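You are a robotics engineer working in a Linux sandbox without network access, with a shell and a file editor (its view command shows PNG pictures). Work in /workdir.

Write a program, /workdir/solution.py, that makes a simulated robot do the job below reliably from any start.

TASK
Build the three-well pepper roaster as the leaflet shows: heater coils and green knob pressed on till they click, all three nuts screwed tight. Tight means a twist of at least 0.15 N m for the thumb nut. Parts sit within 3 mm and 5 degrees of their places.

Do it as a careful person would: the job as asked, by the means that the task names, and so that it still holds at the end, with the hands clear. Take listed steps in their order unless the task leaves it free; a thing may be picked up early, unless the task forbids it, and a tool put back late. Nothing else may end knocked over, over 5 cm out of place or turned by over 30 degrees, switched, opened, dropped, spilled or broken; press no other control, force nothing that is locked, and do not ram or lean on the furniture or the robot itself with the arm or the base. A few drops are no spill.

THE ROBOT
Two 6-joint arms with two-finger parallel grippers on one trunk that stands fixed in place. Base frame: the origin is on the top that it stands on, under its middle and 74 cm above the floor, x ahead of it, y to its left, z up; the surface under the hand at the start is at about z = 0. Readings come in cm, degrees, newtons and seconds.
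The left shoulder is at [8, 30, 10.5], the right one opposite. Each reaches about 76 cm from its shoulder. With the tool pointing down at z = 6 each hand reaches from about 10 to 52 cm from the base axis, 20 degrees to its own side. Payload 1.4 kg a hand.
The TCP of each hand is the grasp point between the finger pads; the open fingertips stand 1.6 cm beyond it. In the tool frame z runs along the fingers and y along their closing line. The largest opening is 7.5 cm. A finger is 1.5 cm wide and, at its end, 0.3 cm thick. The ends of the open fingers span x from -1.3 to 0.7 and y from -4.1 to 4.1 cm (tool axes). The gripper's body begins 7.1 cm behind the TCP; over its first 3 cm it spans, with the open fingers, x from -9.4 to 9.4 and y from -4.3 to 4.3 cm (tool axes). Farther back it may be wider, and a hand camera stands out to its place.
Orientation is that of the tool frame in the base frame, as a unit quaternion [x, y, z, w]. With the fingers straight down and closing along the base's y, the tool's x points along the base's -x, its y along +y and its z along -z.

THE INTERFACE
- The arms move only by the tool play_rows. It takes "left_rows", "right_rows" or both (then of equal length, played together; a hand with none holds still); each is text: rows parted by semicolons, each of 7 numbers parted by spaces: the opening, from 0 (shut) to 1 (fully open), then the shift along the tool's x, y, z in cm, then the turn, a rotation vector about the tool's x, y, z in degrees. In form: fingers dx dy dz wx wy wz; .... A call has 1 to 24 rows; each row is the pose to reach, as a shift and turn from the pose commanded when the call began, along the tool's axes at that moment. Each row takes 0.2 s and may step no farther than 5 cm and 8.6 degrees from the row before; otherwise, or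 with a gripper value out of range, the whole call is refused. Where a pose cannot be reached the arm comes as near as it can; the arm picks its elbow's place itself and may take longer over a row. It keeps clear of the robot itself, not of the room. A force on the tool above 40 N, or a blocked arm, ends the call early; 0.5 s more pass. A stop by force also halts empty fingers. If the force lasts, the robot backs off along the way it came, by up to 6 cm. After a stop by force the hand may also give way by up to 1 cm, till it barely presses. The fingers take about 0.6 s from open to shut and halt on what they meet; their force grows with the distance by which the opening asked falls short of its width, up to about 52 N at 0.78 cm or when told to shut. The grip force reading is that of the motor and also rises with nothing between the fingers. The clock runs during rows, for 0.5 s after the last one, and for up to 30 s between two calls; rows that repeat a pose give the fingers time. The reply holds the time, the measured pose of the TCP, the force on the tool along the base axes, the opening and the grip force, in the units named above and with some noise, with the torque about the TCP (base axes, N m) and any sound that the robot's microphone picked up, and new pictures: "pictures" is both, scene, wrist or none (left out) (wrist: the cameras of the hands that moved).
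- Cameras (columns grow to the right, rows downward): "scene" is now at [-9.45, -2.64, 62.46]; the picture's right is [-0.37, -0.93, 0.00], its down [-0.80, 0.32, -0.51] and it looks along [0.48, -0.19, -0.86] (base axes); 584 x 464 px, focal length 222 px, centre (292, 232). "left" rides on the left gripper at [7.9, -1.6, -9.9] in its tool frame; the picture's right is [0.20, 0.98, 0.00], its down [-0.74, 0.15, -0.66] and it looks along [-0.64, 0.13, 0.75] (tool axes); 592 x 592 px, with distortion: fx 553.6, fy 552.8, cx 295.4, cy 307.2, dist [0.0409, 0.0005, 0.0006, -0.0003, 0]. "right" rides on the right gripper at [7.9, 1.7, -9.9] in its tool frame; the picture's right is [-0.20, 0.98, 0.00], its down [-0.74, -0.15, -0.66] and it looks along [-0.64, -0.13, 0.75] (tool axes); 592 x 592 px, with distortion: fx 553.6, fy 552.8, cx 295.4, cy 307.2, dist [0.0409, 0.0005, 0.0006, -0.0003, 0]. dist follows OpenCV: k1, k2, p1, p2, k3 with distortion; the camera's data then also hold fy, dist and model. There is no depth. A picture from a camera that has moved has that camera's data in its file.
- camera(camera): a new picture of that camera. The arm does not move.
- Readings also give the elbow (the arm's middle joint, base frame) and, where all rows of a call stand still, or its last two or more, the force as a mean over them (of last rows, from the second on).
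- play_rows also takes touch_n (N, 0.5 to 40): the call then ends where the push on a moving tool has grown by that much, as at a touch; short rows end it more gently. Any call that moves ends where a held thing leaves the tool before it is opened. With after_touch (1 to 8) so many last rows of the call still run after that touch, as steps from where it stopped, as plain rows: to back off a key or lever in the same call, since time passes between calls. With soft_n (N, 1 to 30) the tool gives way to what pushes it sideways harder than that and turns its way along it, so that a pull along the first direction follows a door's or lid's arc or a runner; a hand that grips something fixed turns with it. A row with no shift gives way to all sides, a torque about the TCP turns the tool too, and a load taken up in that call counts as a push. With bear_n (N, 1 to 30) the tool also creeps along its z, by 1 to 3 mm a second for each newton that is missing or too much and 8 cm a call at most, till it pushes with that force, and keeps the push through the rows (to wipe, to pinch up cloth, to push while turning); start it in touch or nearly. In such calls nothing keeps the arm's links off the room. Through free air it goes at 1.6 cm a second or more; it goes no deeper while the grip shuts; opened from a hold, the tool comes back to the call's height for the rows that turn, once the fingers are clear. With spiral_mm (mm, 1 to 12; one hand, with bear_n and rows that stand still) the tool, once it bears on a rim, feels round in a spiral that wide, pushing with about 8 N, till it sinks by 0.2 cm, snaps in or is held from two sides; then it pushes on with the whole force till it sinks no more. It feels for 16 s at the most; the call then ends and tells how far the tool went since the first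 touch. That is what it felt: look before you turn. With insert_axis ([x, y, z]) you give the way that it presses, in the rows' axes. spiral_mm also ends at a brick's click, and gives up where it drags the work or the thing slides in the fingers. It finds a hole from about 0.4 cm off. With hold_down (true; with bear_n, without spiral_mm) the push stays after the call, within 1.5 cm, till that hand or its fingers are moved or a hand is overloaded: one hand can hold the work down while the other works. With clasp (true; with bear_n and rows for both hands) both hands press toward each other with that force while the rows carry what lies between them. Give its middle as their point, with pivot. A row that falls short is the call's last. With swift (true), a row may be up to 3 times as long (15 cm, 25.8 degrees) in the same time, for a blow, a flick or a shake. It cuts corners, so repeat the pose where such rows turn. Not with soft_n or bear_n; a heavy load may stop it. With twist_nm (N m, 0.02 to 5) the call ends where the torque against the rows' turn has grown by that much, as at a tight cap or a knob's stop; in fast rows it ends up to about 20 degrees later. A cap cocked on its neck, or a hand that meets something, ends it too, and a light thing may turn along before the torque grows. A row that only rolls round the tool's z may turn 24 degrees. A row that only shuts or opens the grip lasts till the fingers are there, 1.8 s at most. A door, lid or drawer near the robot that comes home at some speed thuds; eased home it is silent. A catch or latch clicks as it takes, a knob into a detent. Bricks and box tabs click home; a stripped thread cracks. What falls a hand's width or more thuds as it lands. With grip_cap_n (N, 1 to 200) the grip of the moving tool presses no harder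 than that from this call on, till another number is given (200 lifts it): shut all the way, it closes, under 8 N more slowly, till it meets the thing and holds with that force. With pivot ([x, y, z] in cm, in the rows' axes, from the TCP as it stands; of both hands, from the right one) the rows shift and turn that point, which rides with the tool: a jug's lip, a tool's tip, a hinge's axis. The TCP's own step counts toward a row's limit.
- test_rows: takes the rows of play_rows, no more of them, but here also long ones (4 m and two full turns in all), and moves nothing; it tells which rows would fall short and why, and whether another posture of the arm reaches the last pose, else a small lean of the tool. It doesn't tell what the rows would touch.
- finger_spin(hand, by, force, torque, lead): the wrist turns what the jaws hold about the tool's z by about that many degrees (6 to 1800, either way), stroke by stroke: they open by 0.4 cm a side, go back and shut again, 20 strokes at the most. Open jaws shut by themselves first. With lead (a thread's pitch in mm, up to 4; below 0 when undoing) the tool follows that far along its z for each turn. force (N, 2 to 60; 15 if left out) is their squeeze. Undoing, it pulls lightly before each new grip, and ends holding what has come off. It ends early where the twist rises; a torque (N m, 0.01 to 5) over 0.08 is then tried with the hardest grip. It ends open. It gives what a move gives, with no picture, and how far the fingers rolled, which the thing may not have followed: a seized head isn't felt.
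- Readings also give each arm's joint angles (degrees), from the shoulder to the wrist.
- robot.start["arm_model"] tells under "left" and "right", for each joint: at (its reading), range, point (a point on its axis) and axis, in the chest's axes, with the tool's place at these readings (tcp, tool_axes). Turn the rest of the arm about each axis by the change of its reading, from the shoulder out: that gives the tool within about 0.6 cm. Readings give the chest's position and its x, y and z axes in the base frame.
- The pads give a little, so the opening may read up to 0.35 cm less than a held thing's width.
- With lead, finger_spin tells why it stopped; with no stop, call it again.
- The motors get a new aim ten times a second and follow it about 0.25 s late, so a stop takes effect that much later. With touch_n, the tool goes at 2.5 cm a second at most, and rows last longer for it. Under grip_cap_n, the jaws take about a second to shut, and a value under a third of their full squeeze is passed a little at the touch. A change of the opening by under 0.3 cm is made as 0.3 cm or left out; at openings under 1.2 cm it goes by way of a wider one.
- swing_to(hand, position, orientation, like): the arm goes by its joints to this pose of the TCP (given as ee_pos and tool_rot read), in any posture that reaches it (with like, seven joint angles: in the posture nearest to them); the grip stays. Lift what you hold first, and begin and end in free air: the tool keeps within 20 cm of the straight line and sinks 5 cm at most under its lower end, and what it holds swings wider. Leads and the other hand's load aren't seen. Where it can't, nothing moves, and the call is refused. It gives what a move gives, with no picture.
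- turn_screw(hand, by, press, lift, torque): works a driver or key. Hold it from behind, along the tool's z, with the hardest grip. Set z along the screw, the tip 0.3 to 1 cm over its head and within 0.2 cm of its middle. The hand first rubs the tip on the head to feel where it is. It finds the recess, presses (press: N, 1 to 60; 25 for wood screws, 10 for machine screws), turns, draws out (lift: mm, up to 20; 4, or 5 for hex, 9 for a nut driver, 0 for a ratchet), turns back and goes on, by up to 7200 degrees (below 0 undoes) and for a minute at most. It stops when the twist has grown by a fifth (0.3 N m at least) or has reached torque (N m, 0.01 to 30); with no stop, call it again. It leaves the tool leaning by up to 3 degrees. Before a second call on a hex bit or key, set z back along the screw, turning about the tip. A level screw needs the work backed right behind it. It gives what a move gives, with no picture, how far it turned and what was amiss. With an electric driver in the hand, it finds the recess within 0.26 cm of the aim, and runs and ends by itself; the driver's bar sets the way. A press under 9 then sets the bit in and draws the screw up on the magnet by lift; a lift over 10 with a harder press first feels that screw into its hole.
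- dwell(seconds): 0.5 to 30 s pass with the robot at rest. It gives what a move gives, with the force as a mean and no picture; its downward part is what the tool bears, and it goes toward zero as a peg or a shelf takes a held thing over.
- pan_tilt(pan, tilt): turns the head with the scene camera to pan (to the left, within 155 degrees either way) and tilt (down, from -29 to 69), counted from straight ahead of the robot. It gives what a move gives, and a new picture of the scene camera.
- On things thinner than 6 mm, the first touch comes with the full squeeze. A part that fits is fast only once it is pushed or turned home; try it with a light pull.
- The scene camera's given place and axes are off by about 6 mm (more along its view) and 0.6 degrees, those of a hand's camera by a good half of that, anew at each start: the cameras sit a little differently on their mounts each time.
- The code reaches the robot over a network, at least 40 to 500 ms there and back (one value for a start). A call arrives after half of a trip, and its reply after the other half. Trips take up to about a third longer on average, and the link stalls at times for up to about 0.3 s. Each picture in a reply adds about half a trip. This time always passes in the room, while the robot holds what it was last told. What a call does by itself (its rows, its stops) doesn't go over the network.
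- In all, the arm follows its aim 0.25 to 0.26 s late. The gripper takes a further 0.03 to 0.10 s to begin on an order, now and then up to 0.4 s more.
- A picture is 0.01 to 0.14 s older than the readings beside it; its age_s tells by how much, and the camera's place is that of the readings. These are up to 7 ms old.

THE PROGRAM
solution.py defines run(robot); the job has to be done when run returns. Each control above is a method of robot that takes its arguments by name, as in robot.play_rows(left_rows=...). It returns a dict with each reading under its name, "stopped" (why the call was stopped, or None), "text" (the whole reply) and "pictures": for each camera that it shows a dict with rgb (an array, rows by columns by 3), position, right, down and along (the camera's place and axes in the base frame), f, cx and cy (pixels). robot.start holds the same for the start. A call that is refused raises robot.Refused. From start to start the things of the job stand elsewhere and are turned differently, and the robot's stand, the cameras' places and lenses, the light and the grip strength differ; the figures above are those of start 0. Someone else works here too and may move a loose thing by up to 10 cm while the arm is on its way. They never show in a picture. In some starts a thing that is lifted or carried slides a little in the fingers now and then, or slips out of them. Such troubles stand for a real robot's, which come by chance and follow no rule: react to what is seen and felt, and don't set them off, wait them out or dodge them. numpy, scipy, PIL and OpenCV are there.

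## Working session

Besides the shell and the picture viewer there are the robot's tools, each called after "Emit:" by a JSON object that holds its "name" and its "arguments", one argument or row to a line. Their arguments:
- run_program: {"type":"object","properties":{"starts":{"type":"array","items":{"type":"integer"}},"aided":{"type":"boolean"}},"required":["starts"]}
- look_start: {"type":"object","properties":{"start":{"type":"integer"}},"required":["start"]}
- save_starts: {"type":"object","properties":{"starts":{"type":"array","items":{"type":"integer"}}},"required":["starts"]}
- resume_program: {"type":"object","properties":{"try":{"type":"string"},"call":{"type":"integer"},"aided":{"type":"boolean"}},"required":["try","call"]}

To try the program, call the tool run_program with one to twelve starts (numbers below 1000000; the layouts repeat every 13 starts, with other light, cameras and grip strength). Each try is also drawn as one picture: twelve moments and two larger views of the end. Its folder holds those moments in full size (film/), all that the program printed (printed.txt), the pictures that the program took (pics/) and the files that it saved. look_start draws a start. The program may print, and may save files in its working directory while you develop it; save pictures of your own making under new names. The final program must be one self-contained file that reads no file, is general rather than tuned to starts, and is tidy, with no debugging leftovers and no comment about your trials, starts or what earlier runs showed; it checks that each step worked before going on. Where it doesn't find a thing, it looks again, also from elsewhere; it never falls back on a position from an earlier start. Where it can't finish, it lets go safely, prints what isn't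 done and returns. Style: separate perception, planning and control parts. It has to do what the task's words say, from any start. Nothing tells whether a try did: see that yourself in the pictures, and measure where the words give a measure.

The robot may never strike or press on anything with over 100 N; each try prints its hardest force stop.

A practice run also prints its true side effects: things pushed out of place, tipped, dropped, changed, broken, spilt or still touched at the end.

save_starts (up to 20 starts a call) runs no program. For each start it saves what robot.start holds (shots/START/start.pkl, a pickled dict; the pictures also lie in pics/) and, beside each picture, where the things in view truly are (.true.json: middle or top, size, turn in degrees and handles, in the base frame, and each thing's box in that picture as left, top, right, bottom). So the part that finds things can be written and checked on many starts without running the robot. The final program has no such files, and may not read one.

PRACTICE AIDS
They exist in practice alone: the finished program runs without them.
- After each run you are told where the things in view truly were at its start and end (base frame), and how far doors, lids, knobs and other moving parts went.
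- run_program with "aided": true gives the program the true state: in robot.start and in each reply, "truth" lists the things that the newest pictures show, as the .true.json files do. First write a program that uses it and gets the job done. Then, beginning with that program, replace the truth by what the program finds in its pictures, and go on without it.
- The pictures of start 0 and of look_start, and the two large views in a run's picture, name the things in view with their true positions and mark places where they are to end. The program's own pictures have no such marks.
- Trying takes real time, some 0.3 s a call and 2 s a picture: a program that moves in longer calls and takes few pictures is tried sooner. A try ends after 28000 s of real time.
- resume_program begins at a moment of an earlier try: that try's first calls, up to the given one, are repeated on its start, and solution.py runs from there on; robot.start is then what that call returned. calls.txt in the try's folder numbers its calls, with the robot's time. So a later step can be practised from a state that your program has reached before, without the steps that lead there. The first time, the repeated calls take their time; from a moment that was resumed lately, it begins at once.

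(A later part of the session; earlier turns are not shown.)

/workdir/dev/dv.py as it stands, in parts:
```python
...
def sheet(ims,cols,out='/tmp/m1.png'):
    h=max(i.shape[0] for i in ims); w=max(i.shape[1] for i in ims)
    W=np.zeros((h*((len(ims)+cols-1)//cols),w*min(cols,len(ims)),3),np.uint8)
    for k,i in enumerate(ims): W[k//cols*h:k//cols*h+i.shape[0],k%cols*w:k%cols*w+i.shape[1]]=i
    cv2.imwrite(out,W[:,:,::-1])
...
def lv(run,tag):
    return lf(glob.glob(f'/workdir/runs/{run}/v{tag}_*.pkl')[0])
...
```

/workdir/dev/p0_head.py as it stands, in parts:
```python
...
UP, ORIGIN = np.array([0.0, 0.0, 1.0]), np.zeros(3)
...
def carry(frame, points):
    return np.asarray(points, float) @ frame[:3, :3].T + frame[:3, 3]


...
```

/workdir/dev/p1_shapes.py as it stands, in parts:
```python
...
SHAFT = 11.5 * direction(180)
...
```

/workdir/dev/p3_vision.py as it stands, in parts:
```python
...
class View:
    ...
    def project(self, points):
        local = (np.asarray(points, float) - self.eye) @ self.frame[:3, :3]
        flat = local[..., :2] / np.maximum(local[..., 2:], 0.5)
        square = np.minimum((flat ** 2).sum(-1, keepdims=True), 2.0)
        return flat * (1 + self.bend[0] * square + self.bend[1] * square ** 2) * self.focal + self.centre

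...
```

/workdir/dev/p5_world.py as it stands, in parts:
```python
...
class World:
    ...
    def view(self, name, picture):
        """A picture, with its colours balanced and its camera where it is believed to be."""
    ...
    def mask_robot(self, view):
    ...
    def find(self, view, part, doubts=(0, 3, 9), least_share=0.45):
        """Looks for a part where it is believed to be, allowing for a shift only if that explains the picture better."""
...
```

```bash
cd /workdir/dev; cat p7_control.py
```

```text
# ======================================================================================
# Control: moving the soft arms exactly, and pushing with a known force
# ======================================================================================
MOST_ROWS = 24
SHAKE, CALMING = FRICTION * (1, 1, -1, 1, 1, 1), np.linspace(1.5, 0.6, 8)
SLUGGISH = np.array([0.0, 0.0, 0.0, 0.4, 0.4, 0.4])
DROOP_NOISE, DROOP_DOUBT = 0.1, 0.5
FULL_GRIP = 200
ASIDE = {"left": -30.0, "right": -55.0}


class Arm:
    """Drives one arm in joint space.

    `aim` is the commanded posture; `droop` is how far the arm rests from it once shaken free of friction.
    """

    def __init__(self, rig, side):
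        self.rig, self.side, self.hand = rig, side, rig.world.hands[side]
        self.aim, self.opening, self.load = None, WIDEST, None
        self.droop, self.doubt = np.zeros(6), DROOP_DOUBT
        self.force, self.twist, self.sounds = np.zeros(3), 0.0, []

    def read(self, reply):
        rotation = Rotation.from_quat(reply[self.side + "_tool_rot"]).as_matrix()
        joints = joints_for(self.side, pose(reply[self.side + "_ee_pos"], rotation))
        if joints is None:
            joints = np.delete(reply[self.side + "_joint angles"], 2)
        if self.aim is None:
            self.aim = joints
        else:
            self.doubt = min(np.hypot(self.doubt, 0.015 * np.abs(joints - self.hand.joints).max() + 0.02), DROOP_DOUBT)
        self.hand.read(joints, joints - self.aim, reply[self.side + "_finger_gap"])
        self.force, self.twist = np.array(reply[self.side + "_contact_force"]), reply[self.side + "_moment"][2]

    def take(self, load):
        self.load, self.doubt = load, DROOP_DOUBT

    def space(self, ignore=()):
        return Space(self.rig.world, self.side, self.load, ignore)

    def aim_for(self, joints, force=0.0, point=ORIGIN):
        """The command that brings the true joints here while the tool bears down at a point with a force."""
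        pushes = [(-force * UP, point)]
        if self.load is not None:
            tool = self.hand.footing @ tool_pose(self.side, joints)
            pushes.append((WEIGHT[self.load.kind] * UP, (tool @ self.load.relative)[:3, 3]))
        torques = sum(np.degrees(joint_twists(self.side, joints, at)[:3]).T @ push for push, at in pushes) / 100
        return joints - self.hand.errors(joints) + torques / STIFFNESS - self.droop

    def play(self, aims, openings=None, may_stop=False, **options):
        """Plays these commanded postures, one a row, led up to in steps that a row may take. Gives the last reply."""
        lead_in = np.linspace(self.aim, aims[0], 2 + int(np.abs(aims[0] - self.aim).max() / 2.5))[1:-1]
        aims = np.clip(np.vstack([lead_in, aims]), JOINT_LOW + 0.3, JOINT_HIGH - 0.3)
        self.opening = self.opening if openings is None else openings
        for first in range(0, len(aims), MOST_ROWS):
            start, rows = inverse(tool_pose(self.side, self.aim)), []
            for aim in aims[first:first + MOST_ROWS]:
                step = start @ tool_pose(self.side, aim)
                values = [np.clip(self.opening / WIDEST, 0, 1), *step[:3, 3], *turn_vector(step[:3, :3])]
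                rows.append(" ".join(f"{value:.4f}" for value in values))
            reply = self.rig.robot.play_rows(**{self.side + "_rows": ";".join(rows)}, **options)
            self.aim = None if reply["stopped"] else aim
            self.sounds += [reply["heard"]] if reply.get("heard") else []
            self.rig.read(reply)
            if reply["stopped"] and may_stop:
                break
            if reply["stopped"]:
                raise Trouble(f"the {self.side} arm was {reply['stopped']}")
        return reply

    def grip(self, opening, force=FULL_GRIP):
        self.play([self.aim] * 2, opening, grip_cap_n=force)

    def view(self):
        """A picture from the hand's camera, with the arm at rest."""
        return self.rig.view(self.side, self.play([self.aim], pictures="wrist"))

    def travel(self, goal, opening=None):
        """Goes to a posture by a clear way."""
        space = self.space()
        self.follow(space, *space.route(goal, max(opening or 0.0, self.hand.gap)), opening)

    def follow(self, space, path, gaps, opening=None):
        """Goes along a path, the slower the closer it comes to things."""
        lengths = np.array([space.stride(start, end) for start, end in zip(path, path[1:])]) + 1e-3
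        speeds = np.clip(0.5 + 0.85 * ndimage.minimum_filter1d(gaps, 3), 0.6, 3.8)
        way = np.r_[0, np.cumsum(lengths)]
        speeds = np.minimum(speeds, np.sqrt(1.0 + 1.6 * np.minimum(way, way[-1] - way)))
        times = np.r_[0, np.cumsum(2 * lengths / (speeds[1:] + speeds[:-1]))]
        moments = np.linspace(0, times[-1], 2 + int(times[-1]))[1:]
        self._lead(np.array([np.interp(moments, times, column) for column in np.transpose(path)]).T, opening, 0.0)

    def park(self, swing=None):
        goal = np.r_[ASIDE[self.side] if swing is None else swing, PARKED[1:]]
        if np.abs(self.hand.true_joints - goal).max() > 8:
            self.travel(goal)

    def go_above(self, tool, lifts, opening=None):
        """Travels to the first of these heights above a pose that the arm can reach."""
        space = self.space()
        postures = [space.solve(shifted(tool, lift * UP), 0.5) for lift in lifts]
        postures = [joints for joints in postures if joints is not None]
        if not postures:
            raise Trouble(f"the {self.side} arm is too short")
        self.travel(postures[0], opening)

    def _postures(self, tools):
        path = [joints_for(self.side, inverse(self.hand.footing) @ tool) for tool in tools]
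        if any(joints is None or joint_room(joints - self.hand.errors(joints)) < -1 for joints in path):
            raise Trouble(f"the {self.side} arm is too short")
        return path

    def _line(self, tool, speed):
        """True joint angles along the straight way to a pose, `speed` cm apart."""
        start = self.hand.frame
        twist = motion_twist(tool @ inverse(start), start[:3, 3])
        count = 1 + int(max(np.linalg.norm(twist[:3]), 0.2 * np.linalg.norm(twist[3:])) / speed)
        return self._postures([twist_motion(share * twist, start[:3, 3]) @ start
                               for share in np.linspace(0, 1, count + 1)[1:]])

    def _lead(self, path, opening, haste, force=0.0, point=ORIGIN, **options):
        """Plays a path with each joint led by its friction, and the sluggish wrist by its speed."""
        steps, ways = np.diff([self.hand.true_joints, *path], axis=0), [np.zeros(6)]
        for step in steps:
            ways.append(np.clip(ways[-1] + step / 0.5, -1, 1))
        leads = 0.85 * FRICTION * ways[1:] + haste * SLUGGISH * np.vstack([steps[1:], np.zeros(6)])
        self.play([self.aim_for(joints, force, point) + lead for joints, lead in zip(path, leads)], opening, **options)

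    def sweep(self, tools, opening, force, point, **options):
        """Goes through these poses, one a row, and bears down at a point."""
        self._lead(self._postures(tools), opening, 1.0, force, point, **options)

    def rise(self, height):
        self._lead(self._line(shifted(self.hand.frame, height * UP), 0.6), None, 0.0)

    def ease(self, tool, speed, calming=CALMING):
        """Goes straight to a pose under a fine shake that frees the joints of friction, and then dies away."""
        line = self._line(tool, speed)
        aims = [self.aim_for(joints) for joints in line]
        sizes = np.r_[np.full((len(aims) + 1) // 2, 1.1), calming]
        shake = np.repeat(sizes * (-1) ** np.arange(len(sizes))[::-1], 2)
        middles = np.vstack([aims, np.tile(aims[-1], (len(shake) - len(aims), 1))])
        self.play(np.vstack([middles + shake[:, None] * SHAKE, aims[-1]]))
        return line[-1]

    def miss(self, tool):
        """How far the fingertips, or the foot of the load, are from where this pose has them."""
        spot = TIP * UP if self.load is None else self.load.relative[:3, 3]
        return np.linalg.norm((carry(self.hand.frame, spot) - carry(tool, spot)) * (1, 1, 0.5))

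    def settle(self, tool, within, tries=4):
        """Brings the tool to a nearby pose in free air, and learns the droop from how it misses."""
        for _ in range(tries):
            goal = self.ease(tool, 0.6)
            gain = self.doubt ** 2 / (self.doubt ** 2 + DROOP_NOISE ** 2)
            self.droop = np.clip(self.droop + max(gain, 0.4) * (self.hand.true_joints - goal), -3, 3)
            self.doubt *= np.sqrt(1 - gain)
            if self.miss(tool) < within:
                break

    def push(self, tool, point, forces, shake=0.0):
        """Bears down at a point with these forces, one a row. Tells whether the force limit ended that."""
        joints = self._postures([tool])[0]
        aims = np.array([self.aim_for(joints, force, point) for force in forces])
        aims[:-1] += shake * np.outer((-1) ** (np.arange(len(aims) - 1) // 2), SHAKE)
        return bool(self.play(aims, may_stop=True)["stopped"])


class Rig:
    """The robot with its two arms, and the world that its readings and pictures keep up to date."""

    def __init__(self, robot):
        self.robot, self.world = robot, World()
        self.arms = {side: Arm(self, side) for side in SHOULDER}
        self.read(robot.start)

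    def read(self, reply):
        for arm in self.arms.values():
            arm.read(reply)

    def view(self, name, reply=None):
        """The picture of a camera in a reply, or a new one, with the robot masked out."""
        reply = self.robot.camera(camera=name) if reply is None else reply
        view = self.world.view(name, reply["pictures"][name])
        if name in self.world.uncalibrated and self.arms[name].load is None and self.world.observe_fingers(view):
            self.world.uncalibrated.remove(name)
        self.world.mask_robot(view)
        return view

    def use(self, side):
        """Gives an arm, with the other one out of its way."""
        self.arms[OTHER[side]].park()
        return self.arms[side]
```

```bash
cd /workdir/dev; cat p8_job.py dbg.py x3.py dv.py mk.sh
```

```text
# ======================================================================================
# The job: looking for the parts
# ======================================================================================
class Scout:
    """Moves the cameras about till the parts are known."""

    def __init__(self, rig):
        self.rig, self.world = rig, rig.world

    def rise_from_start(self):
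        """Straight up and back, before anything is known about the table."""
        for arm in self.rig.arms.values():
            self.rig.view(arm.side, self.rig.robot.start)
            space = arm.space()
            up = space.ascent(space.raised(space.here, space.tool_at(space.here)[2, 3] + 1.5), 30.0)
            path = space.dense([space.here] + up + [PARKED])
            arm.follow(space, path, np.linspace(0.5, 12, len(path)))

    def take_in(self, view):
        """Refines all the known parts that a view shows, and searches it for the others."""
        self.world.find_all(view, self.world.parts)
        for kind in COUNTS:
            self.world.search(view, kind)
        self.world.take_bounds()

    def look_at(self, arm, target, distance, elevations=(50, 65, 85)):
        """The view of a point from the hand's camera, or None if the arm cannot get there."""
        for joints in islice(arm.space().viewpoints(target, distance, elevations=elevations), 3):
            try:
                arm.travel(joints, WIDEST)
            except Trouble:
                continue
            return arm.view()
        return None

    def survey(self):
        self.rise_from_start()
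        for arm in self.rig.arms.values():
            arm.park()
        self.take_in(self.rig.view("scene"))

    def measure_base(self):
        for side in SHOULDER:
            view = self.look_at(self.rig.use(side), self.world.base.place + 6 * UP, 34.0)
            if view is not None:
                self.take_in(view)


# ======================================================================================
# The job: taking a part and fitting it
# ======================================================================================
NUDGES = [(0, 0, 0), (0, 0, 0), (0.16, 0, 0), (-0.16, 0, 0), (0, 0.16, 0), (0, -0.16, 0)]
PRESSES = (8, 15, 22, 28, 33, 37, 52)
RUNNING_GRIP, TIGHT, STIFFENING = 20, 0.25, 0.09


class Fitter:
    def __init__(self, rig):
        self.rig, self.world, self.base = rig, rig.world, rig.world.base

    def look(self, arm, part):
        """Finds a part with the hand's camera. At the base, all that is built tells where the hand is."""
        view = arm.view()
        if part.carrier is not None:
            self.world.find_all(view, [other for other in self.world.parts
                                       if self.base in (other, other.carrier) and other is not part])
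        return self.world.find(view, part, least_share=0.35 if part.carrier else 0.45).good

    def height(self, part, goal):
        """How far a part is above a pose on the base."""
        return part.place[2] - (self.base.frame @ goal)[2, 3]

    def tool_for(self, part, goal, lift=0.0):
        """Where the tool has to be for the held part to be this far above a pose on the base."""
        return shifted(self.base.frame @ goal, lift * UP) @ inverse(part.relative)

    @staticmethod
    def check_hold(arm, kind):
        if abs(arm.hand.gap + 0.1 - GRIPS[kind].width) > min(0.45, 0.5 * GRIPS[kind].width):
            raise Trouble(f"the fingers do not hold the {kind}")

    def pick(self, arm, part, plan):
        grip, lift = GRIPS[part.kind], clearing_lift(part.kind)
        hold = pose(rotation=about_z(plan.pick.yaw)) @ plan.grasp
        within = np.clip(0.3 * (grip.opening - grip.width), 0.1, 0.2)
        arm.go_above(part.frame @ hold, (lift + 3, lift + 1.5, lift), grip.opening)
        for count in range(4):
            if not self.look(arm, part):
                part.known = False
                raise Trouble(f"the {part.kind} is not where it was")
            if count and arm.miss(shifted(part.frame @ hold, (lift - 0.4) * UP)) < 1.3 * within:
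                break
            arm.settle(shifted(part.frame @ hold, (lift - 0.4) * UP), within)
        arm.ease(part.frame @ hold, 0.4)
        if arm.miss(part.frame @ hold) > 0.35:
            raise Trouble(f"the fingers do not get round the {part.kind}")
        relative = inverse(arm.hand.frame) @ part.frame
        arm.grip(0.0)
        self.check_hold(arm, part.kind)
        squared = pose(rotation=aligning(relative[:3, 2], unit(relative[:3, 2] * (1, 0, 1)))) @ relative
        squared[1, 3] = inverse(hold)[1, 3]
        part.ride(arm.hand, squared)
        arm.take(part)
        arm.rise(2.5)
        self.check_hold(arm, part.kind)
        self.world.find(arm.view(), part, least_share=0.35)

    def bring(self, arm, seat):
        """Carries the held part over its seat. Gives the pose on the base that it is to take."""
        part, top = arm.load, GRIPS[arm.load.kind].gates[0] + HOVER
        stance = seat_stance(Space(self.world, arm.side, None, [part]), part.kind, self.base.frame @ pose(seat),
                             inverse(part.relative))
        if stance is None:
            raise Trouble(f"the {arm.side} arm cannot set the {part.kind} down")
        goal = pose(seat, about_z(stance.yaw))
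        arm.go_above(self.tool_for(part, goal), top + np.array([5.0 if part.kind == "knob" else 2.5, 1.5, 0.5, 0.0]))
        self.check_hold(arm, part.kind)
        part.loosen(part.play)
        self.look(arm, part)
        arm.settle(self.tool_for(part, goal, top), 0.15, tries=2)
        self.look(arm, part)
        return goal

    def align(self, arm, goal, lift):
        """Holds the part exactly over a pose, as checked in a picture."""
        for _ in range(3):
            arm.settle(self.tool_for(arm.load, goal, lift), 0.06)
            self.look(arm, arm.load)
            if arm.miss(self.tool_for(arm.load, goal, lift)) < 0.09:
                break

    def sink(self, arm, goal, gate, bottom):
        """Lowers the part through a gate in short stages. Tells whether it followed."""
        first = max(gate - 0.8, bottom)
        for level in np.linspace(first, bottom, 1 + int(np.ceil((first - bottom) / 2.5))):
            arm.ease(self.tool_for(arm.load, goal, level), 0.15 if level == first else 0.45, CALMING[3::2])
            if self.height(arm.load, goal) > level + 0.35:
                return False
        return True

    def lower(self, arm, goal):
        """Threads the held part through its gates. Where it hangs, it is lifted and tried again a little aside."""
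        grip = GRIPS[arm.load.kind]
        for gate, bottom in zip(grip.gates, [gate + 0.5 for gate in grip.gates[1:]] + [grip.rest - 0.1]):
            for nudge in NUDGES:
                self.align(arm, shifted(goal, nudge), gate + 0.35)
                if self.sink(arm, shifted(goal, nudge), gate, bottom):
                    break
                arm.rise(max(gate + 0.6 - self.height(arm.load, goal), 0.3))
                arm.load.loosen(arm.load.play)
                self.base.loosen(0.3 * self.base.play)
                self.look(arm, arm.load)
            else:
                raise Trouble(f"the {arm.load.kind} does not go in")

    def press(self, arm, goal):
        """Pushes the held part home, harder and harder till it clicks."""
        part, before = arm.load, 0.0
        tool = shifted(arm.hand.frame, -max(self.height(part, goal), 0.0) * UP)
        for force in PRESSES:
            if "snap" in str(arm.sounds):
                break
            stopped = arm.push(tool, part.place, np.r_[np.linspace(before, force, 4)[1:], force], 0.5)
            before = 0.0 if stopped else force
        arm.push(tool, part.place, np.linspace(before, 0, 5))
        if "snap" not in str(arm.sounds):
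            raise Trouble(f"the {part.kind} did not click")

    def let_go(self, arm, part, goal):
        part.sit_on(self.base, goal)
        arm.take(None)
        arm.grip(GRIPS[part.kind].release)
        arm.rise(clearing_lift(part.kind))
        self.base.loosen(0.2 * self.base.play)

    def fit(self, arm, seat):
        """Puts the held part in its place and checks that it sits there."""
        part = arm.load
        goal = self.bring(arm, seat)
        arm.sounds = []
        self.lower(arm, goal)
        if part.kind in ("coil", "knob"):
            self.press(arm, goal)
        elif part.kind == "nut":
            goal = shifted(goal, (GRIPS["nut"].rest - 0.05) * UP)
        self.let_go(arm, part, goal)
        part.loosen(spread_of((0, 0, 0.1), 0))
        seen, off = self.look(arm, part), inverse(goal) @ part.relative
        part.seated = part.kind in ("coil", "knob") or (seen and off[2, 3] < 0.3 and lean(off) < 4)
        if not part.seated:
            raise Trouble(f"the {part.kind} does not sit right")

    def screw(self, nut):
        """Turns a nut that sits on its rod, stroke by stroke, till it is tight."""
        opening, goal = GRIPS["nut"].opening, pose(min(SEATS["nut"], key=lambda seat: flat_distance(seat, nut.local[:3, 3])))
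        side, grasp, first, last = plan_turning([Space(self.world, side, None, [nut], alone=True) for side in SHOULDER],
                                                self.base.frame @ goal)
        arm, yaw, free_twists = self.rig.use(side), (first + last) / 2, []

        def tool(angle):
            return self.base.frame @ goal @ pose(max(self.height(nut, goal), NUT_GRIP_LIFT) * UP, about_z(angle)) @ grasp

        def stroke(start, end, gap, **options):
            count = 1 + int(abs(end - start) / 7.5)
            shares = np.r_[0.0, 0.4, np.arange(1, count), count - 0.4, count] / count
            arm.sweep([tool(start + share * (end - start)) for share in shares], gap, 0.0 if gap else 1.5, nut.place, **options)
            return end

        arm.go_above(tool(yaw), (3.5, 2.5, 1.8), opening)
        self.look(arm, nut)
        arm.settle(tool(yaw), 0.12, tries=3)
        for count in range(int(3600 / (first - last))):
            stroke(yaw, first, opening)
            if count % 3 == 0:
                self.look(arm, nut)
            arm.grip(0.0)
            self.check_hold(arm, "nut")
            yaw = stroke(first, first - 20, 0.0)
            free_twists.append(arm.twist)
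            twists = [arm.twist - np.median(free_twists)]
            while max(twists[-3:]) > STIFFENING and max(twists) < TIGHT and yaw - 7 > last:
                yaw = stroke(yaw, yaw - 7, 0.0)
                twists.append(arm.twist - np.median(free_twists))
            if max(twists) >= TIGHT and self.height(nut, goal) < 0.2:
                print('   tight',count,np.median(free_twists),np.array(twists),self.height(nut,goal))
                return self.let_go(arm, nut, goal)
            yaw = stroke(yaw, last, 0.0, grip_cap_n=RUNNING_GRIP)
            nut.local = shifted(nut.local, -np.clip(self.height(nut, goal), 0.0, (first - last) / 360 * THREAD_PITCH) * UP)
            nut.loosen(spread_of((0, 0, 0.03), 0))
            arm.grip(opening)
        raise Trouble("the nut did not get tight")


# ======================================================================================
# The job: the leaflet's steps
# ======================================================================================
STEPS = ("coil", "well", "shell", "plate", "nut", "lid", "knob")


class Job:
    def __init__(self, robot):
        self.rig = Rig(robot)
        self.world, self.arms = self.rig.world, self.rig.arms
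        self.scout, self.fitter = Scout(self.rig), Fitter(self.rig)

    def add_one(self, kind):
        part, seat, plan = next_transfer(self.world, kind)
        arm = self.rig.use(plan.side)
        self.fitter.pick(arm, part, plan)
        self.fitter.fit(arm, seat)
        if kind == "nut":
            self.fitter.screw(part)


import pickle,time,json,os,sys,traceback,types
np.set_printoptions(precision=2,suppress=True,linewidth=220)
_src=open('/workdir/dev/dv.py').read()
exec(_src[_src.index('def loadp'):_src.index('#END')])
LOG=open('log.txt','w')
def log(*a): print(*a,file=LOG,flush=True)
def say(*a): print(*a); log(*a)
class Spy:
    def __init__(s,robot,n=0): s.r=robot; s.n=n; s.start=robot.start; s.Refused=robot.Refused; s.last=robot.start; s.truth=robot.start.get('truth'); s.t=robot.start['time_s']
    def __getattr__(s,k):
        if k.startswith('__'): raise AttributeError(k)
        f=getattr(s.r,k)
        def g(**kw):
            r=f(**kw); s.n+=1; s.last=r; s.t=r.get('time_s',s.t)
            if r.get('pictures') and r.get('truth'): s.truth=r['truth']
            ex=[l for l in r['text'].split('\n') if not l.startswith(('left','right','chest','head','time','truth','picture','stops so far'))]
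            if ex and k!='camera': (log if ex==['heard: snap'] else say)('  [%d t=%.0f] %s'%(s.n,s.t,' | '.join(ex)[:300]))
            return r
        return g
JOB=[None]
def wrap(cls,name,after=None,before=None):
    old=getattr(cls,name)
    def f(self,*a,**k):
        b=before(self,*a,**k) if before else None
        r=old(self,*a,**k)
        if after: after(self,r,b,*a,**k)
        return r
    setattr(cls,name,f)
def N(): return JOB[0].rig.robot.n
def _view(self,v,b,name,reply=None):
    r=self.robot; v.tag='%03d_%s'%(r.n,name)
    p={k:x for k,x in (reply or r.last)['pictures'][name].items()}; p['rgb']=cv2.imencode('.png',np.asarray(p['rgb']))[1]
    cov=self.world.belief.cov; pickle.dump(dict(name=name,world=self.world,truth=r.truth,picture=p),open('v%s.pkl'%v.tag,'wb'))
wrap(Rig,'view',_view)
wrap(World,'find',lambda s,f,b,v,p,*a,**k: log('     %s %s %.2f/%d%s'%(getattr(v,'tag',''),p.kind,f.share,f.count,'' if f.good else '!'),f.twist))
wrap(Arm,'ease',lambda s,g,b,tool,*a,**k: log('    [%d] ease %s'%(N(),s.side),'miss %.2f'%s.miss(tool),s.hand.true_joints-g,'droop',s.droop,'F',s.force))
wrap(Arm,'push',lambda s,g,b,tool,pt,fs,*a,**k: log('    [%d] push %.0f'%(N(),fs[-1]),s.force,(s.hand.frame-tool)[:3,3],s.sounds))
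PLAYS=[]
wrap(Arm,'play',lambda s,r,b,aims,*a,**k: PLAYS.append((N(),s.side,s.load and s.load.kind,np.array(aims[-3:]),s.hand.joints,s.force,s.twist,s.hand.gap,r[s.side+'_grasp_force'])))
def _sink(s,ok,b,arm,goal,gate,bottom): (log if ok else say)('   [%d] sink %s gate %.1f'%(N(),arm.load.kind,gate),ok,'from',b[0][:3],'to',rel(JOB[0],arm.load,goal),b[1])
wrap(Fitter,'sink',_sink,lambda s,arm,goal,gate,bottom:(rel(JOB[0],arm.load,goal),true_rel(JOB[0],arm.load)))
wrap(Fitter,'pick',lambda s,r,b,arm,part,plan: log('  [%d] picked gap %.2f'%(N(),arm.hand.gap),motion_twist(part.relative@pose(rotation=about_z(plan.pick.yaw))@plan.grasp,ORIGIN)),
   lambda s,arm,part,plan: log('[%d t=%.0f] pick'%(N(),s.rig.robot.t),part.kind,part.place[:2],plan.side,'pitch %.0f'%np.degrees(np.arcsin(plan.grasp[0,2])),plan.pick.yaw,plan.seat.yaw,'merit %.1f %.1f'%(plan.pick.merit,plan.seat.merit)))
wrap(Fitter,'fit',lambda s,r,p,arm,seat: log('  [%d] fitted'%N(),p.relative[:3,3]-seat,'lean %.1f'%lean(p.relative),true_rel(JOB[0],p)),lambda s,arm,seat: arm.load)
def rel(job,part,goal):
    D=inverse(job.world.base.frame@goal)@part.frame
    return np.r_[goal[:3,:3]@D[:3,3],goal[:3,:3]@turn_vector(D[:3,:3])]
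def things(job):
    t=job.rig.robot.truth
    return [x for x in (t['things'] if isinstance(t,dict) else t or []) if x['name'] in KIND]
def true_rel(job,part):
    ts=things(job); c=[t for t in ts if KIND[t['name']]==part.kind]
    if not c: return ''
    t=min(c,key=lambda t:flat_distance(t['centre'],part.place)); return 'TRUE %s %s tilt %s'%(t['centre'][:2],t['foot_top_z'],t['tilt'])
def save(job,name):
    r=job.rig.robot; job.rig.robot=None; pickle.dump((job,r.n,r.truth),open('ck_%s.pkl'%name,'wb')); job.rig.robot=r; log('CHECKPOINT',name,'call',r.n,'t',r.t); pickle.dump(PLAYS,open('plays.pkl','wb'))
def load(robot,path):
    import glob
    job,n,tr_=pickle.load(open(glob.glob('/workdir/runs/'+path)[0],'rb')); job.rig.robot=Spy(robot,n); job.rig.robot.truth=tr_; JOB[0]=job; return job
def fresh(robot):
    JOB[0]=Job(Spy(robot)); return JOB[0]
def fill(job):
    W=job.world; ts=things(job)
    for p in W.parts:
        if p.known and p.carrier is None and ts and not any(KIND[t['name']]==p.kind and flat_distance(p.place,truth_frame(t)[:3,3])<3 for t in ts): say('  not in truth',p.kind,p.place[:2])
    for t in ts:
        F=truth_frame(t); k=KIND[t['name']]; ps=[p for p in W.parts if p.kind==k]
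        if k=='base' and W.base.known and abs(wrapped(bearing(W.base.frame[:3,0])-bearing(F[:3,0])))>20: W.base.known=False
        if not any(p.known and flat_distance(p.place,F[:3,3])<3 for p in ps):
            fr=[p for p in ps if not p.known]
            (log if fr else say)('  filled' if fr else '  WRONG',k,F[:2,3])
            if fr: fr[0].stand_at(F,0.5)
    W.take_bounds()
_m=types.ModuleType('solmod'); sys.modules['solmod']=_m
for _k,_v in list(globals().items()):
    if isinstance(_v,type) and _k in ('Belief','Mounted','Hand','Part','World','Arm','Rig','Job','Grip','Body','Solid','Plan','Stance','Scout','Fitter'): _v.__module__='solmod'; setattr(_m,_k,_v)
def run(robot):
    job=fresh(robot); W=job.world
    job.scout.survey(); fill(job)
    for a in job.arms.values(): a.park(20)
    job.scout.take_in(job.rig.view('scene')); fill(job)
    for a in job.arms.values(): a.park()
    job.scout.measure_base(); fill(job); save(job,'survey')
    try:
      for kind in STEPS:
        for k in range(COUNTS[kind]):
            job.add_one(kind); save(job,kind+str(k))
    except Trouble as e:
        say('TROUBLE',N(),kind,e); job.rig.view('scene'); save(job,'trouble')
    say('end',time.process_time())
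import sys,json,copy,pickle,time,glob,os
for _f in sorted(glob.glob('/workdir/dev/p[0-9]_*.py')): exec(compile(open(_f).read(),_f,'exec'))
np.set_printoptions(precision=2,suppress=True,linewidth=200)
def loadp(f):
    d=json.load(open(f+'.json')); d['rgb']=cv2.imread(f+'.png')[:,:,::-1]; return d
def draw(v,outs,sc=1,rot=True,text=''):
    im=cv2.resize(np.clip(v.rgb,0,255).astype(np.uint8),None,fx=sc,fy=sc,interpolation=cv2.INTER_CUBIC).copy()
    h=cv2.resize(v.hidden.astype(np.uint8),im.shape[1::-1],interpolation=cv2.INTER_NEAREST)
    im[(h>0)&(cv2.erode(h,np.ones((3,3)))==0)]=(255,0,255)
    for o in outs:
        if not len(o): continue
        off,w=o.search(3)
        for p,a,b in zip(o.pixels,off,w):
            c=(0,255,0) if b>0.2 and abs(a)<1 else (255,255,0) if b>0.2 else (255,0,0)
            q=((p+0.5)*sc-0.5).round().astype(int); cv2.rectangle(im,tuple(q),tuple(q+(1 if sc>1 else 0)),c,-1)
    im=np.ascontiguousarray(im[::-1,::-1]) if rot and im.shape[0]==im.shape[1] else im
    cv2.putText(im,text,(4,14),0,0.45,(255,255,0),1)
    return im
def drawall(W,v,sc=1,text='',sp=4):
    return draw(v,[body_outline(v,p.body,W.bodies([p]),sp) for p in W.parts if p.known],sc,text=text)
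def sheet(ims,cols,out='/tmp/m1.png'):
    h=max(i.shape[0] for i in ims); w=max(i.shape[1] for i in ims)
    W=np.zeros((h*((len(ims)+cols-1)//cols),w*min(cols,len(ims)),3),np.uint8)
    for k,i in enumerate(ims): W[k//cols*h:k//cols*h+i.shape[0],k%cols*w:k%cols*w+i.shape[1]]=i
    cv2.imwrite(out,W[:,:,::-1])
KIND={'roaster base':'base','clay well':'well','heater coil':'coil','roaster shell':'shell','roaster top plate':'plate','well lid':'lid','thumb nut':'nut','green knob':'knob'}
def read_pose(r,s): return pose(r[s+'_ee_pos'],Rotation.from_quat(r[s+'_tool_rot']).as_matrix())
def world_of(r):
    W=World()
    for s,h in W.hands.items(): h.read(joints_for(s,read_pose(r,s)),np.zeros(6),r[s+'_finger_gap'])
    return W
def truth_frame(t):
    T=pose([*t['centre'][:2],t['foot_top_z'][0]],about_z(t['yaw']+90))
    return T@pose([2.1,0,0]) if t['name']=='roaster base' else T
#END
sys.modules.setdefault('solmod',sys.modules[__name__])
def lv(run,tag):
    return lf(glob.glob(f'/workdir/runs/{run}/v{tag}_*.pkl')[0])
def lf(f):
    d=pickle.load(open(f,'rb'))
    if np.asarray(d['picture']['rgb']).ndim<3: d['picture']['rgb']=cv2.imdecode(d['picture']['rgb'],1)
    return d
def crop(run,tag,x,y,w,s=480):
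    im=np.ascontiguousarray(np.asarray(lv(run,tag)['picture']['rgb'])[::-1,::-1]); return (255*(cv2.resize(im[y:y+w,x:x+w],(s,s),interpolation=cv2.INTER_CUBIC)/255.)**.75).astype(np.uint8)
def ck(path):
    return pickle.load(open(glob.glob('/workdir/runs/'+path)[0],'rb'))[0]
def redraw(run,tag,sc=1):
    d=lv(run,tag); W=d['world']; v=W.view(d['name'],d['picture']); W.mask_robot(v)
    for p in W.parts:
        if p.known and v.covers(p.body): W.find(v,p)
    return drawall(W,v,sc,tag)
#!/bin/bash
cd /workdir/dev; cat p[0-9]_*.py dbg.py "$@" > ../solution.py; python -m py_compile ../solution.py
```

View /workdir/start0/pics/000_scene.png

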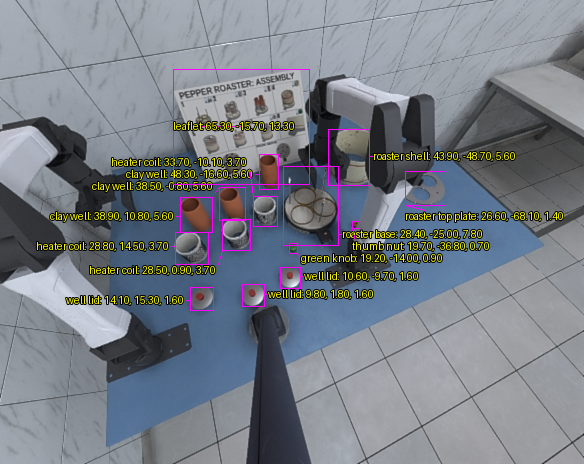

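```bash
cd /workdir/runs; ls | tail -8; for d in 022_start7 022_start0 022_start4; do echo == $d; tail -22 $d/log.txt | cut -c1-220; done; cat /workdir/dev/sv.py /workdir/dev/sc.py /workdir/dev/t4.py
```

```text
018_start1
019_start1
020_start1
021_start1
022_start0
022_start4
022_start7
022_start8
== 022_start7
     012_left base 0.83/716 [-0.36 -0.99  1.45 -1.89 -2.25 -1.62]
     012_left shell 0.84/193 [-0.07 -0.18 -0.02 -0.17  0.01 -0.17]
     012_left well 0.96/86 [-0.01 -0.02 -0.03 -0.01 -0.08  0.01]
     012_left coil 0.99/46 [ 0.03  0.01  0.03  0.02  0.02 -0.03]
     012_left nut 0.00/0! [ 1.35  1.73 -0.01 -0.05  0.03  0.1 ]
     012_left nut 0.00/0! [0. 0. 0. 0. 0. 0.]
     012_left nut 0.00/0! [ 1.73  0.25 -0.01 -0.01  0.01 -0.05]
     012_left nut 0.00/0! [-0.5   2.77  0.01 -0.03 -0.01 -0.01]
     015_right base 0.84/861 [ 0.03 -0.46 -0.98 -2.41  1.97  1.59]
     015_right shell 0.91/150 [-0.04  0.02  0.01 -0.08  0.06 -0.03]
     015_right nut 0.92/64 [ 0.2  -0.08 -0.27  0.24 -0.04  0.02]
     015_right knob 0.42/18! [-0.04  0.02  0.02 -0.03  0.06 -0.  ]
     015_right nut 0.10/0! [-0.15 -0.04 -0.01  0.    0.   -0.01]
     015_right nut 0.04/0! [-0.04 -0.05 -0.    0.   -0.   -0.  ]
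     015_right nut 0.00/0! [-2.13  1.53 -0.06 -0.05 -0.07 -0.  ]
     015_right nut 0.00/0! [0. 0. 0. 0. 0. 0.]
CHECKPOINT survey call 15 t 51.6
[15 t=52] pick coil [29.69 16.57] right pitch 21 216 384 merit 2.7 2.8
     018_right coil 0.93/403 [ 1.13  0.13  2.13  1.6  -0.66 -0.06]
TROUBLE 18 coil the right arm is too short
CHECKPOINT trouble call 19 t 63.1
end 13.283730232
== 022_start0
    [41] ease right miss 0.09 [ 0.13 -0.07  0.2  -0.04  0.17  0.1 ] droop [-0.01  0.13  0.22  0.03  0.05  0.05] F [-1.2  0.2 -1.9]
    [42] ease right miss 0.03 [ 0.05  0.13 -0.14  0.1   0.02  0.05] droop [0.04 0.11 0.31 0.02 0.12 0.09] F [-0.1  0.6 -1.9]
     043_right base 0.70/278 [-0.01 -0.02  0.    0.05 -0.01 -0.14]
     043_right coil 0.83/441 [ 0.    0.   -0.    0.04 -0.02 -0.  ]
    [44] ease right miss 0.08 [-0.03  0.   -0.19  0.13 -0.19 -0.15] droop [0.06 0.16 0.25 0.06 0.13 0.11] F [ 0.5 -0.5 -1.4]
   [44] sink coil gate 0.7 True from [0.01 0.03 1.02] to [ 0.02  0.06  0.11  0.14 -0.01  0.18] TRUE [28.2, -21.0] [4.2, 11.7] tilt 0
    [45] push 8 [-0.5  0.   5.4] [-0.07 -0.03  0.08] []
    [46] push 15 [-0.5  0.5 12.4] [-0.08 -0.02  0.07] []
    [47] push 22 [ 1.  -0.4 17.9] [-0.3   0.05 -0.02] []
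    [48] push 28 [-0.6  0.5 20.9] [-0.5  -0.11 -0.29] []
  [49 t=155] heard: snap
    [49] push 33 [-1.7  0.6 24.7] [-0.55 -0.08 -0.38] ['snap']
    [50] push 0 [-1.1  2.2 -1.9] [-0.04 -0.09 -0.01] ['snap']
     053_right base 0.75/238 [-0.01 -0.06 -0.02  0.05 -0.01 -0.09]
     053_right coil 0.88/318 [ 0.   -0.02  0.02  0.12 -0.22 -0.  ]
  [53] fitted [ 0.01 -0.01  0.02] lean 0.2 TRUE [28.2, -21.0] [3.2, 10.6] tilt 0
CHECKPOINT coil0 call 53 t 160.6
[53 t=161] pick coil [ 33.64 -10.36] right pitch 0 252 282 merit 2.6 2.5
     055_right coil 0.00/0! [0. 0. 0. 0. 0. 0.]
TROUBLE 55 coil the coil is not where it was
CHECKPOINT trouble call 56 t 167.4
end 17.677525748
== 022_start4
     008_scene knob 0.95/56 [ 0.16  0.11 -0.43  0.34  0.11 -0.  ]
     008_scene well 0.99/46 [ 0.19  0.18 -0.21  0.18 -0.03  0.  ]
     008_scene nut 0.13/5! [-0.05  0.05  0.09 -0.01 -0.03 -0.  ]
     008_scene nut 0.14/6! [-0.05  0.21  0.13 -0.32 -0.01 -0.01]
     008_scene nut 0.10/4! [ 0.15  0.1   0.05 -0.16  0.23  0.03]
     008_scene lid 0.92/20 [-0.04 -0.15  0.13 -0.56 -0.18  0.  ]
     012_left base 0.83/776 [-0.82 -1.71 -0.02 -0.05 -0.42 -1.15]
     012_left shell 0.74/124 [ 0.47  0.03  0.01 -0.17  0.09  0.54]
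     012_left well 0.96/137 [-0.17 -0.07  0.03  0.13  0.02  0.04]
     012_left coil 0.97/77 [-0.03 -0.03  0.05  0.21  0.01  0.01]
     015_right base 0.85/722 [-0.92 -0.63  0.17  0.66 -1.11  0.59]
     015_right coil 0.73/126 [-0.02 -0.06  0.05  0.25 -0.19  0.02]
     015_right well 0.93/127 [ 0.01 -0.03 -0.03 -0.2  -0.04 -0.04]
     015_right well 0.93/26 [ 0.03 -0.02 -0.   -0.01 -0.01 -0.02]
CHECKPOINT survey call 15 t 50.1
[16 t=60] pick coil [29.88 31.84] left pitch 14 144 276 merit 2.8 2.7
     018_left coil 0.89/225 [-0.17  0.29 -0.09  0.44  0.26 -0.05]
    [19] ease left miss 0.04 [ 0.03  0.18 -0.13  0.2   0.03 -0.07] droop [0. 0. 0. 0. 0. 0.] F [-0.2 -1.3 -0.6]
     020_left coil 0.02/10! [-0.04  0.   -0.01  0.    0.01  0.  ]
TROUBLE 20 coil the coil is not where it was
CHECKPOINT trouble call 21 t 70.8
end 11.678456337
from dv import *
run=sys.argv[1]+'*'; ims=[]
for t in sys.argv[2:]:
    if t.startswith('r'):
        im=np.asarray(lv(run,t[1:])['picture']['rgb']); im=(255*(im/255.)**.8).astype(np.uint8); ims.append(im[::-1,::-1] if im.shape[0]==im.shape[1] else im)
    else: ims.append(redraw(run,t))
sheet(ims,min(3,len(ims)) if len(ims)!=4 else 2)
from dv import *
# crops around a kind: run kind tags...
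run=sys.argv[1]+'*'; kind=sys.argv[2]; ims=[]; S=400
for t in sys.argv[3:]:
    d=lv(run,t); W=d['world']; v=W.view(d['name'],d['picture']); W.mask_robot(v)
    ps=sorted([p for p in W.parts if p.kind==kind and p.known and v.covers(p.body)],key=lambda p:np.linalg.norm(p.place-v.eye)); p=ps[0]; f=W.find(v,p,least_share=0.3)
    c=v.project(carry(p.frame,UP*p.body.height/2)); R=1.9*max(p.body.radius,p.body.height/2)*v.focal[0]/v.depth(p.place); sc=max(1,int(round(S/2/R)))
    rgb=v.rgb; v.rgb=255*(np.clip(rgb,0,255)/255)**0.7
    for outs in ([],[body_outline(v,q.body,W.bodies([q]),2) for q in W.parts if q.known]):
        im=np.pad(draw(v,outs,sc,rot=False),((S,S),(S,S),(0,0))); x,y=(c*sc).astype(int)+S; im=np.ascontiguousarray(im[y-S//2:y+S//2,x-S//2:x+S//2][::-1,::-1]); cv2.putText(im,'%s %.2f'%(t,f.share),(4,14),0,0.45,(255,255,0),1); ims.append(im)
sheet(ims[::2]+ims[1::2],len(ims)//2)
from dv import *
def truthworld(st):
    r=pickle.load(open(f'/workdir/shots/{st}/start.pkl','rb')); W=world_of(r); seen=[]
    for f in glob.glob(f'/workdir/shots/{st}/pics/*.true.json'):
        d=json.load(open(f)); d=d['things'] if isinstance(d,dict) else d
        for t in d:
            if t['name'] in KIND:
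                F=truth_frame(t); ps=[p for p in W.parts if p.kind==KIND[t['name']]]
                if not any(p.known and flat_distance(p.place,F[:3,3])<1 for p in ps): [p for p in ps if not p.known][0].stand_at(F,0.1)
    for s,h in W.hands.items(): h.read(np.r_[ASIDE[s],PARKED[1:]],np.zeros(6),7.5)
    W.take_bounds(); return W
if __name__=='__main__':
  for st in map(int,sys.argv[1:]):
    W=truthworld(st); o=f'{st} base {W.base.place[:2]}: '; t0=time.time()
    for kind in ('coil','well','shell','plate','nut','lid','knob'):
        ps=[p for p in W.parts if p.kind==kind and p.known]; o+='\n  '+kind
        for p,s in zip(ps,SEATS[kind]):
            pl=plan_transfer([Space(W,sd,None,[p]) for sd in SHOULDER],p,W.base.frame@pose(s))
            o+=' | NONE %s'%p.place[:2] if pl is None else ' | %s p%.0f %.1f/%.1f y%.0f'%(pl.side[0],np.degrees(np.arcsin(pl.grasp[0,2])),pl.pick.merit,pl.seat.merit,wrapped(pl.seat.yaw))
            p.mount(W.base,pose(s),spread_of(0,0))
    print(o.replace('\n  ',' ## '),'%.0fs'%(time.time()-t0))
```

```bash
cd /workdir/runs/022_start8; ls | grep -v '^v' | head -20; tail -3 calls.txt | cut -c1-900; tail -30 log.txt | cut -c1-200; ls -la --time-style=full-iso ../022_start*/log.txt ../022_start*/ck_survey.pkl
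```

```text
calls.txt
ck_coil0.pkl
ck_coil1.pkl
ck_coil2.pkl
ck_survey.pkl
ck_well0.pkl
ck_well1.pkl
film
film.png
log.txt
pics
plays.pkl
printed.txt
solution.py
174 501.7 s play_rows
175 503.3 s play_rows
176 504.2 s play_rows
  [150] picked gap 5.88 [-0.2   0.    0.12 -0.01  0.32  0.05]
     152_left coil 0.47/22 [-0.06 -0.09 -0.01 -0.02  0.05 -0.07]
     152_left well 0.69/195 [ 0.   -0.   -0.    0.09  0.1  -0.  ]
    [153] ease left miss 0.65 [-0.79  0.86  0.58  0.16 -1.87  0.32] droop [ 0.71  1.04  0.24  0.82  1.77 -0.29] F [ 2.  -1.4  0.1]
    [154] ease left miss 0.06 [-0.01  0.05 -0.08  0.14  0.08  0.  ] droop [-0.05  1.86  0.8   0.98 -0.02  0.01] F [ 1.  -0.3 -1.5]
     155_left coil 0.38/23! [ 0.02 -0.04  0.02 -0.03  0.05 -0.01]
     155_left well 0.69/195 [ 0.   -0.    0.    0.02  0.02  0.  ]
    [156] ease left miss 0.10 [-0.18  0.08  0.1  -0.1  -0.11 -0.06] droop [-0.06  1.89  0.76  1.06  0.02  0.02] F [ 0.6 -1.   0. ]
    [157] ease left miss 0.03 [-0.17 -0.02  0.1  -0.05 -0.2   0.09] droop [-0.15  1.93  0.81  1.01 -0.03 -0.01] F [ 0.5 -0.2 -2.9]
     158_left coil 0.42/29! [ 0.03 -0.03  0.02 -0.02  0.07 -0.01]
     158_left well 0.71/200 [ 0.   -0.    0.    0.02  0.   -0.  ]
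    [159] ease left miss 0.13 [-0.02  0.36 -0.09  0.13  0.1  -0.07] droop [-0.22  1.92  0.85  0.99 -0.11  0.02] F [ 1.   0.8 -2.3]
    [160] ease left miss 0.12 [-0.04  0.51 -0.48  0.51  0.09  0.06] droop [-0.22  1.92  0.85  0.99 -0.11  0.02] F [ 0.  -0.7 -1.8]
    [161] ease left miss 0.07 [ 0.06  0.49 -0.44  0.32 -0.02 -0.  ] droop [-0.22  1.92  0.85  0.99 -0.11  0.02] F [ 2.3 -1.5 -0.4]
    [162] ease left miss 0.12 [ 0.06  0.22 -0.58  0.6  -0.11  0.02] droop [-0.22  1.92  0.85  0.99 -0.11  0.02] F [ 0.4 -0.8 -2.2]
   [162] sink well gate 7.4 True from [-0.01  0.02  7.73] to [-0.1  -0.04  0.02  0.09  0.24 -0.09] TRUE [32.4, 1.5] [10.9, 22.2] tilt 1
     165_left coil 0.41/36! [ 0.05  0.12 -0.03  0.13  0.06  0.12]
     165_left base 0.75/18 [ 0.05  0.08 -0.01  0.06 -0.02  0.14]
     165_left coil 0.53/25 [ 0.02 -0.08 -0.01  0.06 -0.02  0.01]
     165_left well 0.72/174 [ 0.04 -0.04  0.03  0.14  0.27  0.01]
  [165] fitted [ 0.01 -0.01  0.03] lean 0.2 TRUE [32.4, 1.5] [3.2, 14.4] tilt 0
CHECKPOINT well1 call 165 t 476.1
[165 t=476] pick well [47.78 35.04] left pitch 28 156 336 merit 2.8 2.0
     167_left well 0.95/107 [ 0.01  0.02 -0.02  0.04  0.07  0.  ]
    [169] ease left miss 0.43 [ 0.72 -0.36 -0.58 -0.14  1.77 -0.37] droop [-0.22  1.92  0.85  0.99 -0.11  0.02] F [-0.3  0.  -1. ]
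    [170] ease left miss 0.13 [ 0.14 -0.39  0.19 -0.36  0.34 -0.03] droop [ 0.48  1.58  0.29  0.85  1.59 -0.33] F [-0.1 -0.9  0.2]
     171_left well 0.88/178 [ 0.01 -0.07 -0.02  0.13  0.19 -0.07]
    [173] ease left miss 0.24 [-0.18 -0.8   0.3  -0.27 -0.15 -0.19] droop [ 0.55  1.37  0.39  0.66  1.78 -0.35] F [-1.9  0.3 -0.6]
     176_left well 0.77/201 [-0.02  0.02  0.04  0.13  0.41 -0.01]
  [176] picked gap 5.91 [ 0.15  0.01  0.36 -0.17  1.13  0.03]
-rw-r--r-- 1 agent agent 257383 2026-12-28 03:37:28.421531580 +0000 ../022_start0/ck_survey.pkl
-rw-r--r-- 1 agent agent   7084 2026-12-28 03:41:30.610584587 +0000 ../022_start0/log.txt
-rw-r--r-- 1 agent agent 257383 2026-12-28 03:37:21.907455580 +0000 ../022_start4/ck_survey.pkl
-rw-r--r-- 1 agent agent   3337 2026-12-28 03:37:59.299717055 +0000 ../022_start4/log.txt
-rw-r--r-- 1 agent agent 257381 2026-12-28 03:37:28.926933491 +0000 ../022_start7/ck_survey.pkl
-rw-r--r-- 1 agent agent   4260 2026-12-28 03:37:51.946689296 +0000 ../022_start7/log.txt
-rw-r--r-- 1 agent agent 257383 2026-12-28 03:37:23.120447038 +0000 ../022_start8/ck_survey.pkl
-rw-r--r-- 1 agent agent  19532 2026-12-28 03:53:01.022827910 +0000 ../022_start8/log.txt
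```

```bash
cd /workdir/dev; python - <<'E'
from dv import *
ims=[]
for run,t in (('022_start8','012'),('022_start8','015'),('022_start0','012'),('022_start4','015'),('022_start7','012'),('022_start7','015')):
    try: d=lv(run,t)
    except Exception as e: print(run,t,e); continue
    W=d['world']; v=W.view(d['name'],d['picture']); W.mask_robot(v); W.find(v,W.base)
    c=v.project(carry(W.base.frame,SHAFT+2.5*UP)).astype(int)
    im=np.pad(np.clip(v.rgb,0,255),((80,80),(80,80),(0,0)))[c[1]+20:c[1]+140,c[0]+20:c[0]+140]
    if im.size: ims.append((255*(cv2.resize(im,(400,400),interpolation=cv2.INTER_CUBIC).clip(0,255)/255)**.6).astype(np.uint8)[::-1,::-1])
sheet(ims,3)
E
```

```text
(no output)
```

View /tmp/m1.png

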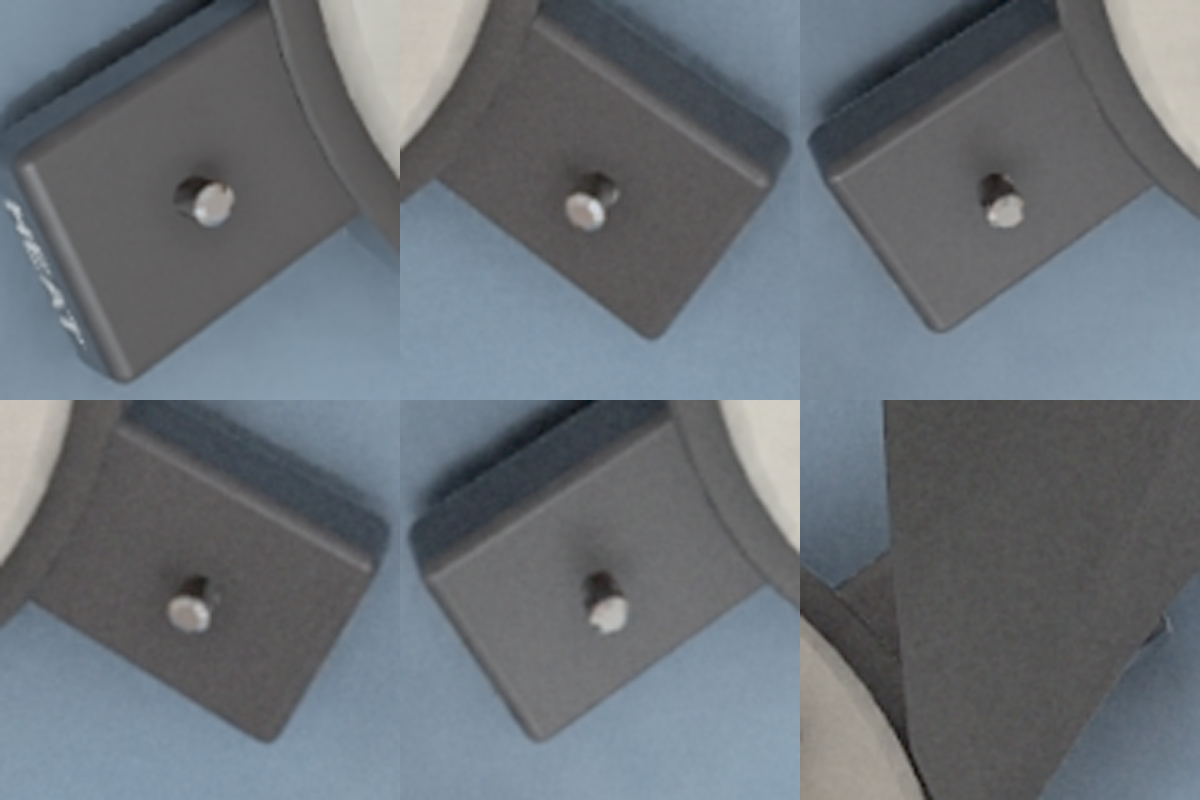

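```bash
cd /workdir/runs; python - <<'E'
import glob,os
for run in ('022_start8','022_start0'):
    T={int(l.split()[0]):float(l.split()[1]) for l in open(run+'/calls.txt') if l.split()[0].isdigit()}
    fs=sorted(glob.glob(run+'/v*.pkl')); o=''
    prev=None
    for f in fs[2:]:
        n=int(os.path.basename(f)[1:4]); m=os.path.getmtime(f)
        if prev and n in T and prev[0] in T: o+=' %d:%.0f/%.0f'%(n,m-prev[1],T[n]-T[prev[0]])
        prev=(n,m)
    print(run,o)
E
```

```text
022_start8  8:24/10 12:20/12 15:18/12 18:24/13 20:10/6 25:17/10 28:20/9 31:24/11 36:42/19 38:13/6 47:38/15 49:15/8 53:18/12 58:19/11 61:24/10 64:23/11 69:39/19 78:34/15 80:10/6 83:10/7 88:16/10 90:16/6 93:29/12 98:45/20 107:44/17 109:17/8 112:16/11 117:21/11 119:15/6 122:29/10 127:44/19 132:45/19 139:37/18 141:9/5 145:15/12 150:18/11 152:15/6 155:23/11 158:23/10 165:41/18 167:9/6 171:15/12 176:17/11
022_start0  8:23/11 12:25/15 15:19/12 18:18/11 22:18/13 27:18/10 30:19/8 33:25/11 38:43/19 43:43/19 53:44/17 55:13/7 56:2/1
```

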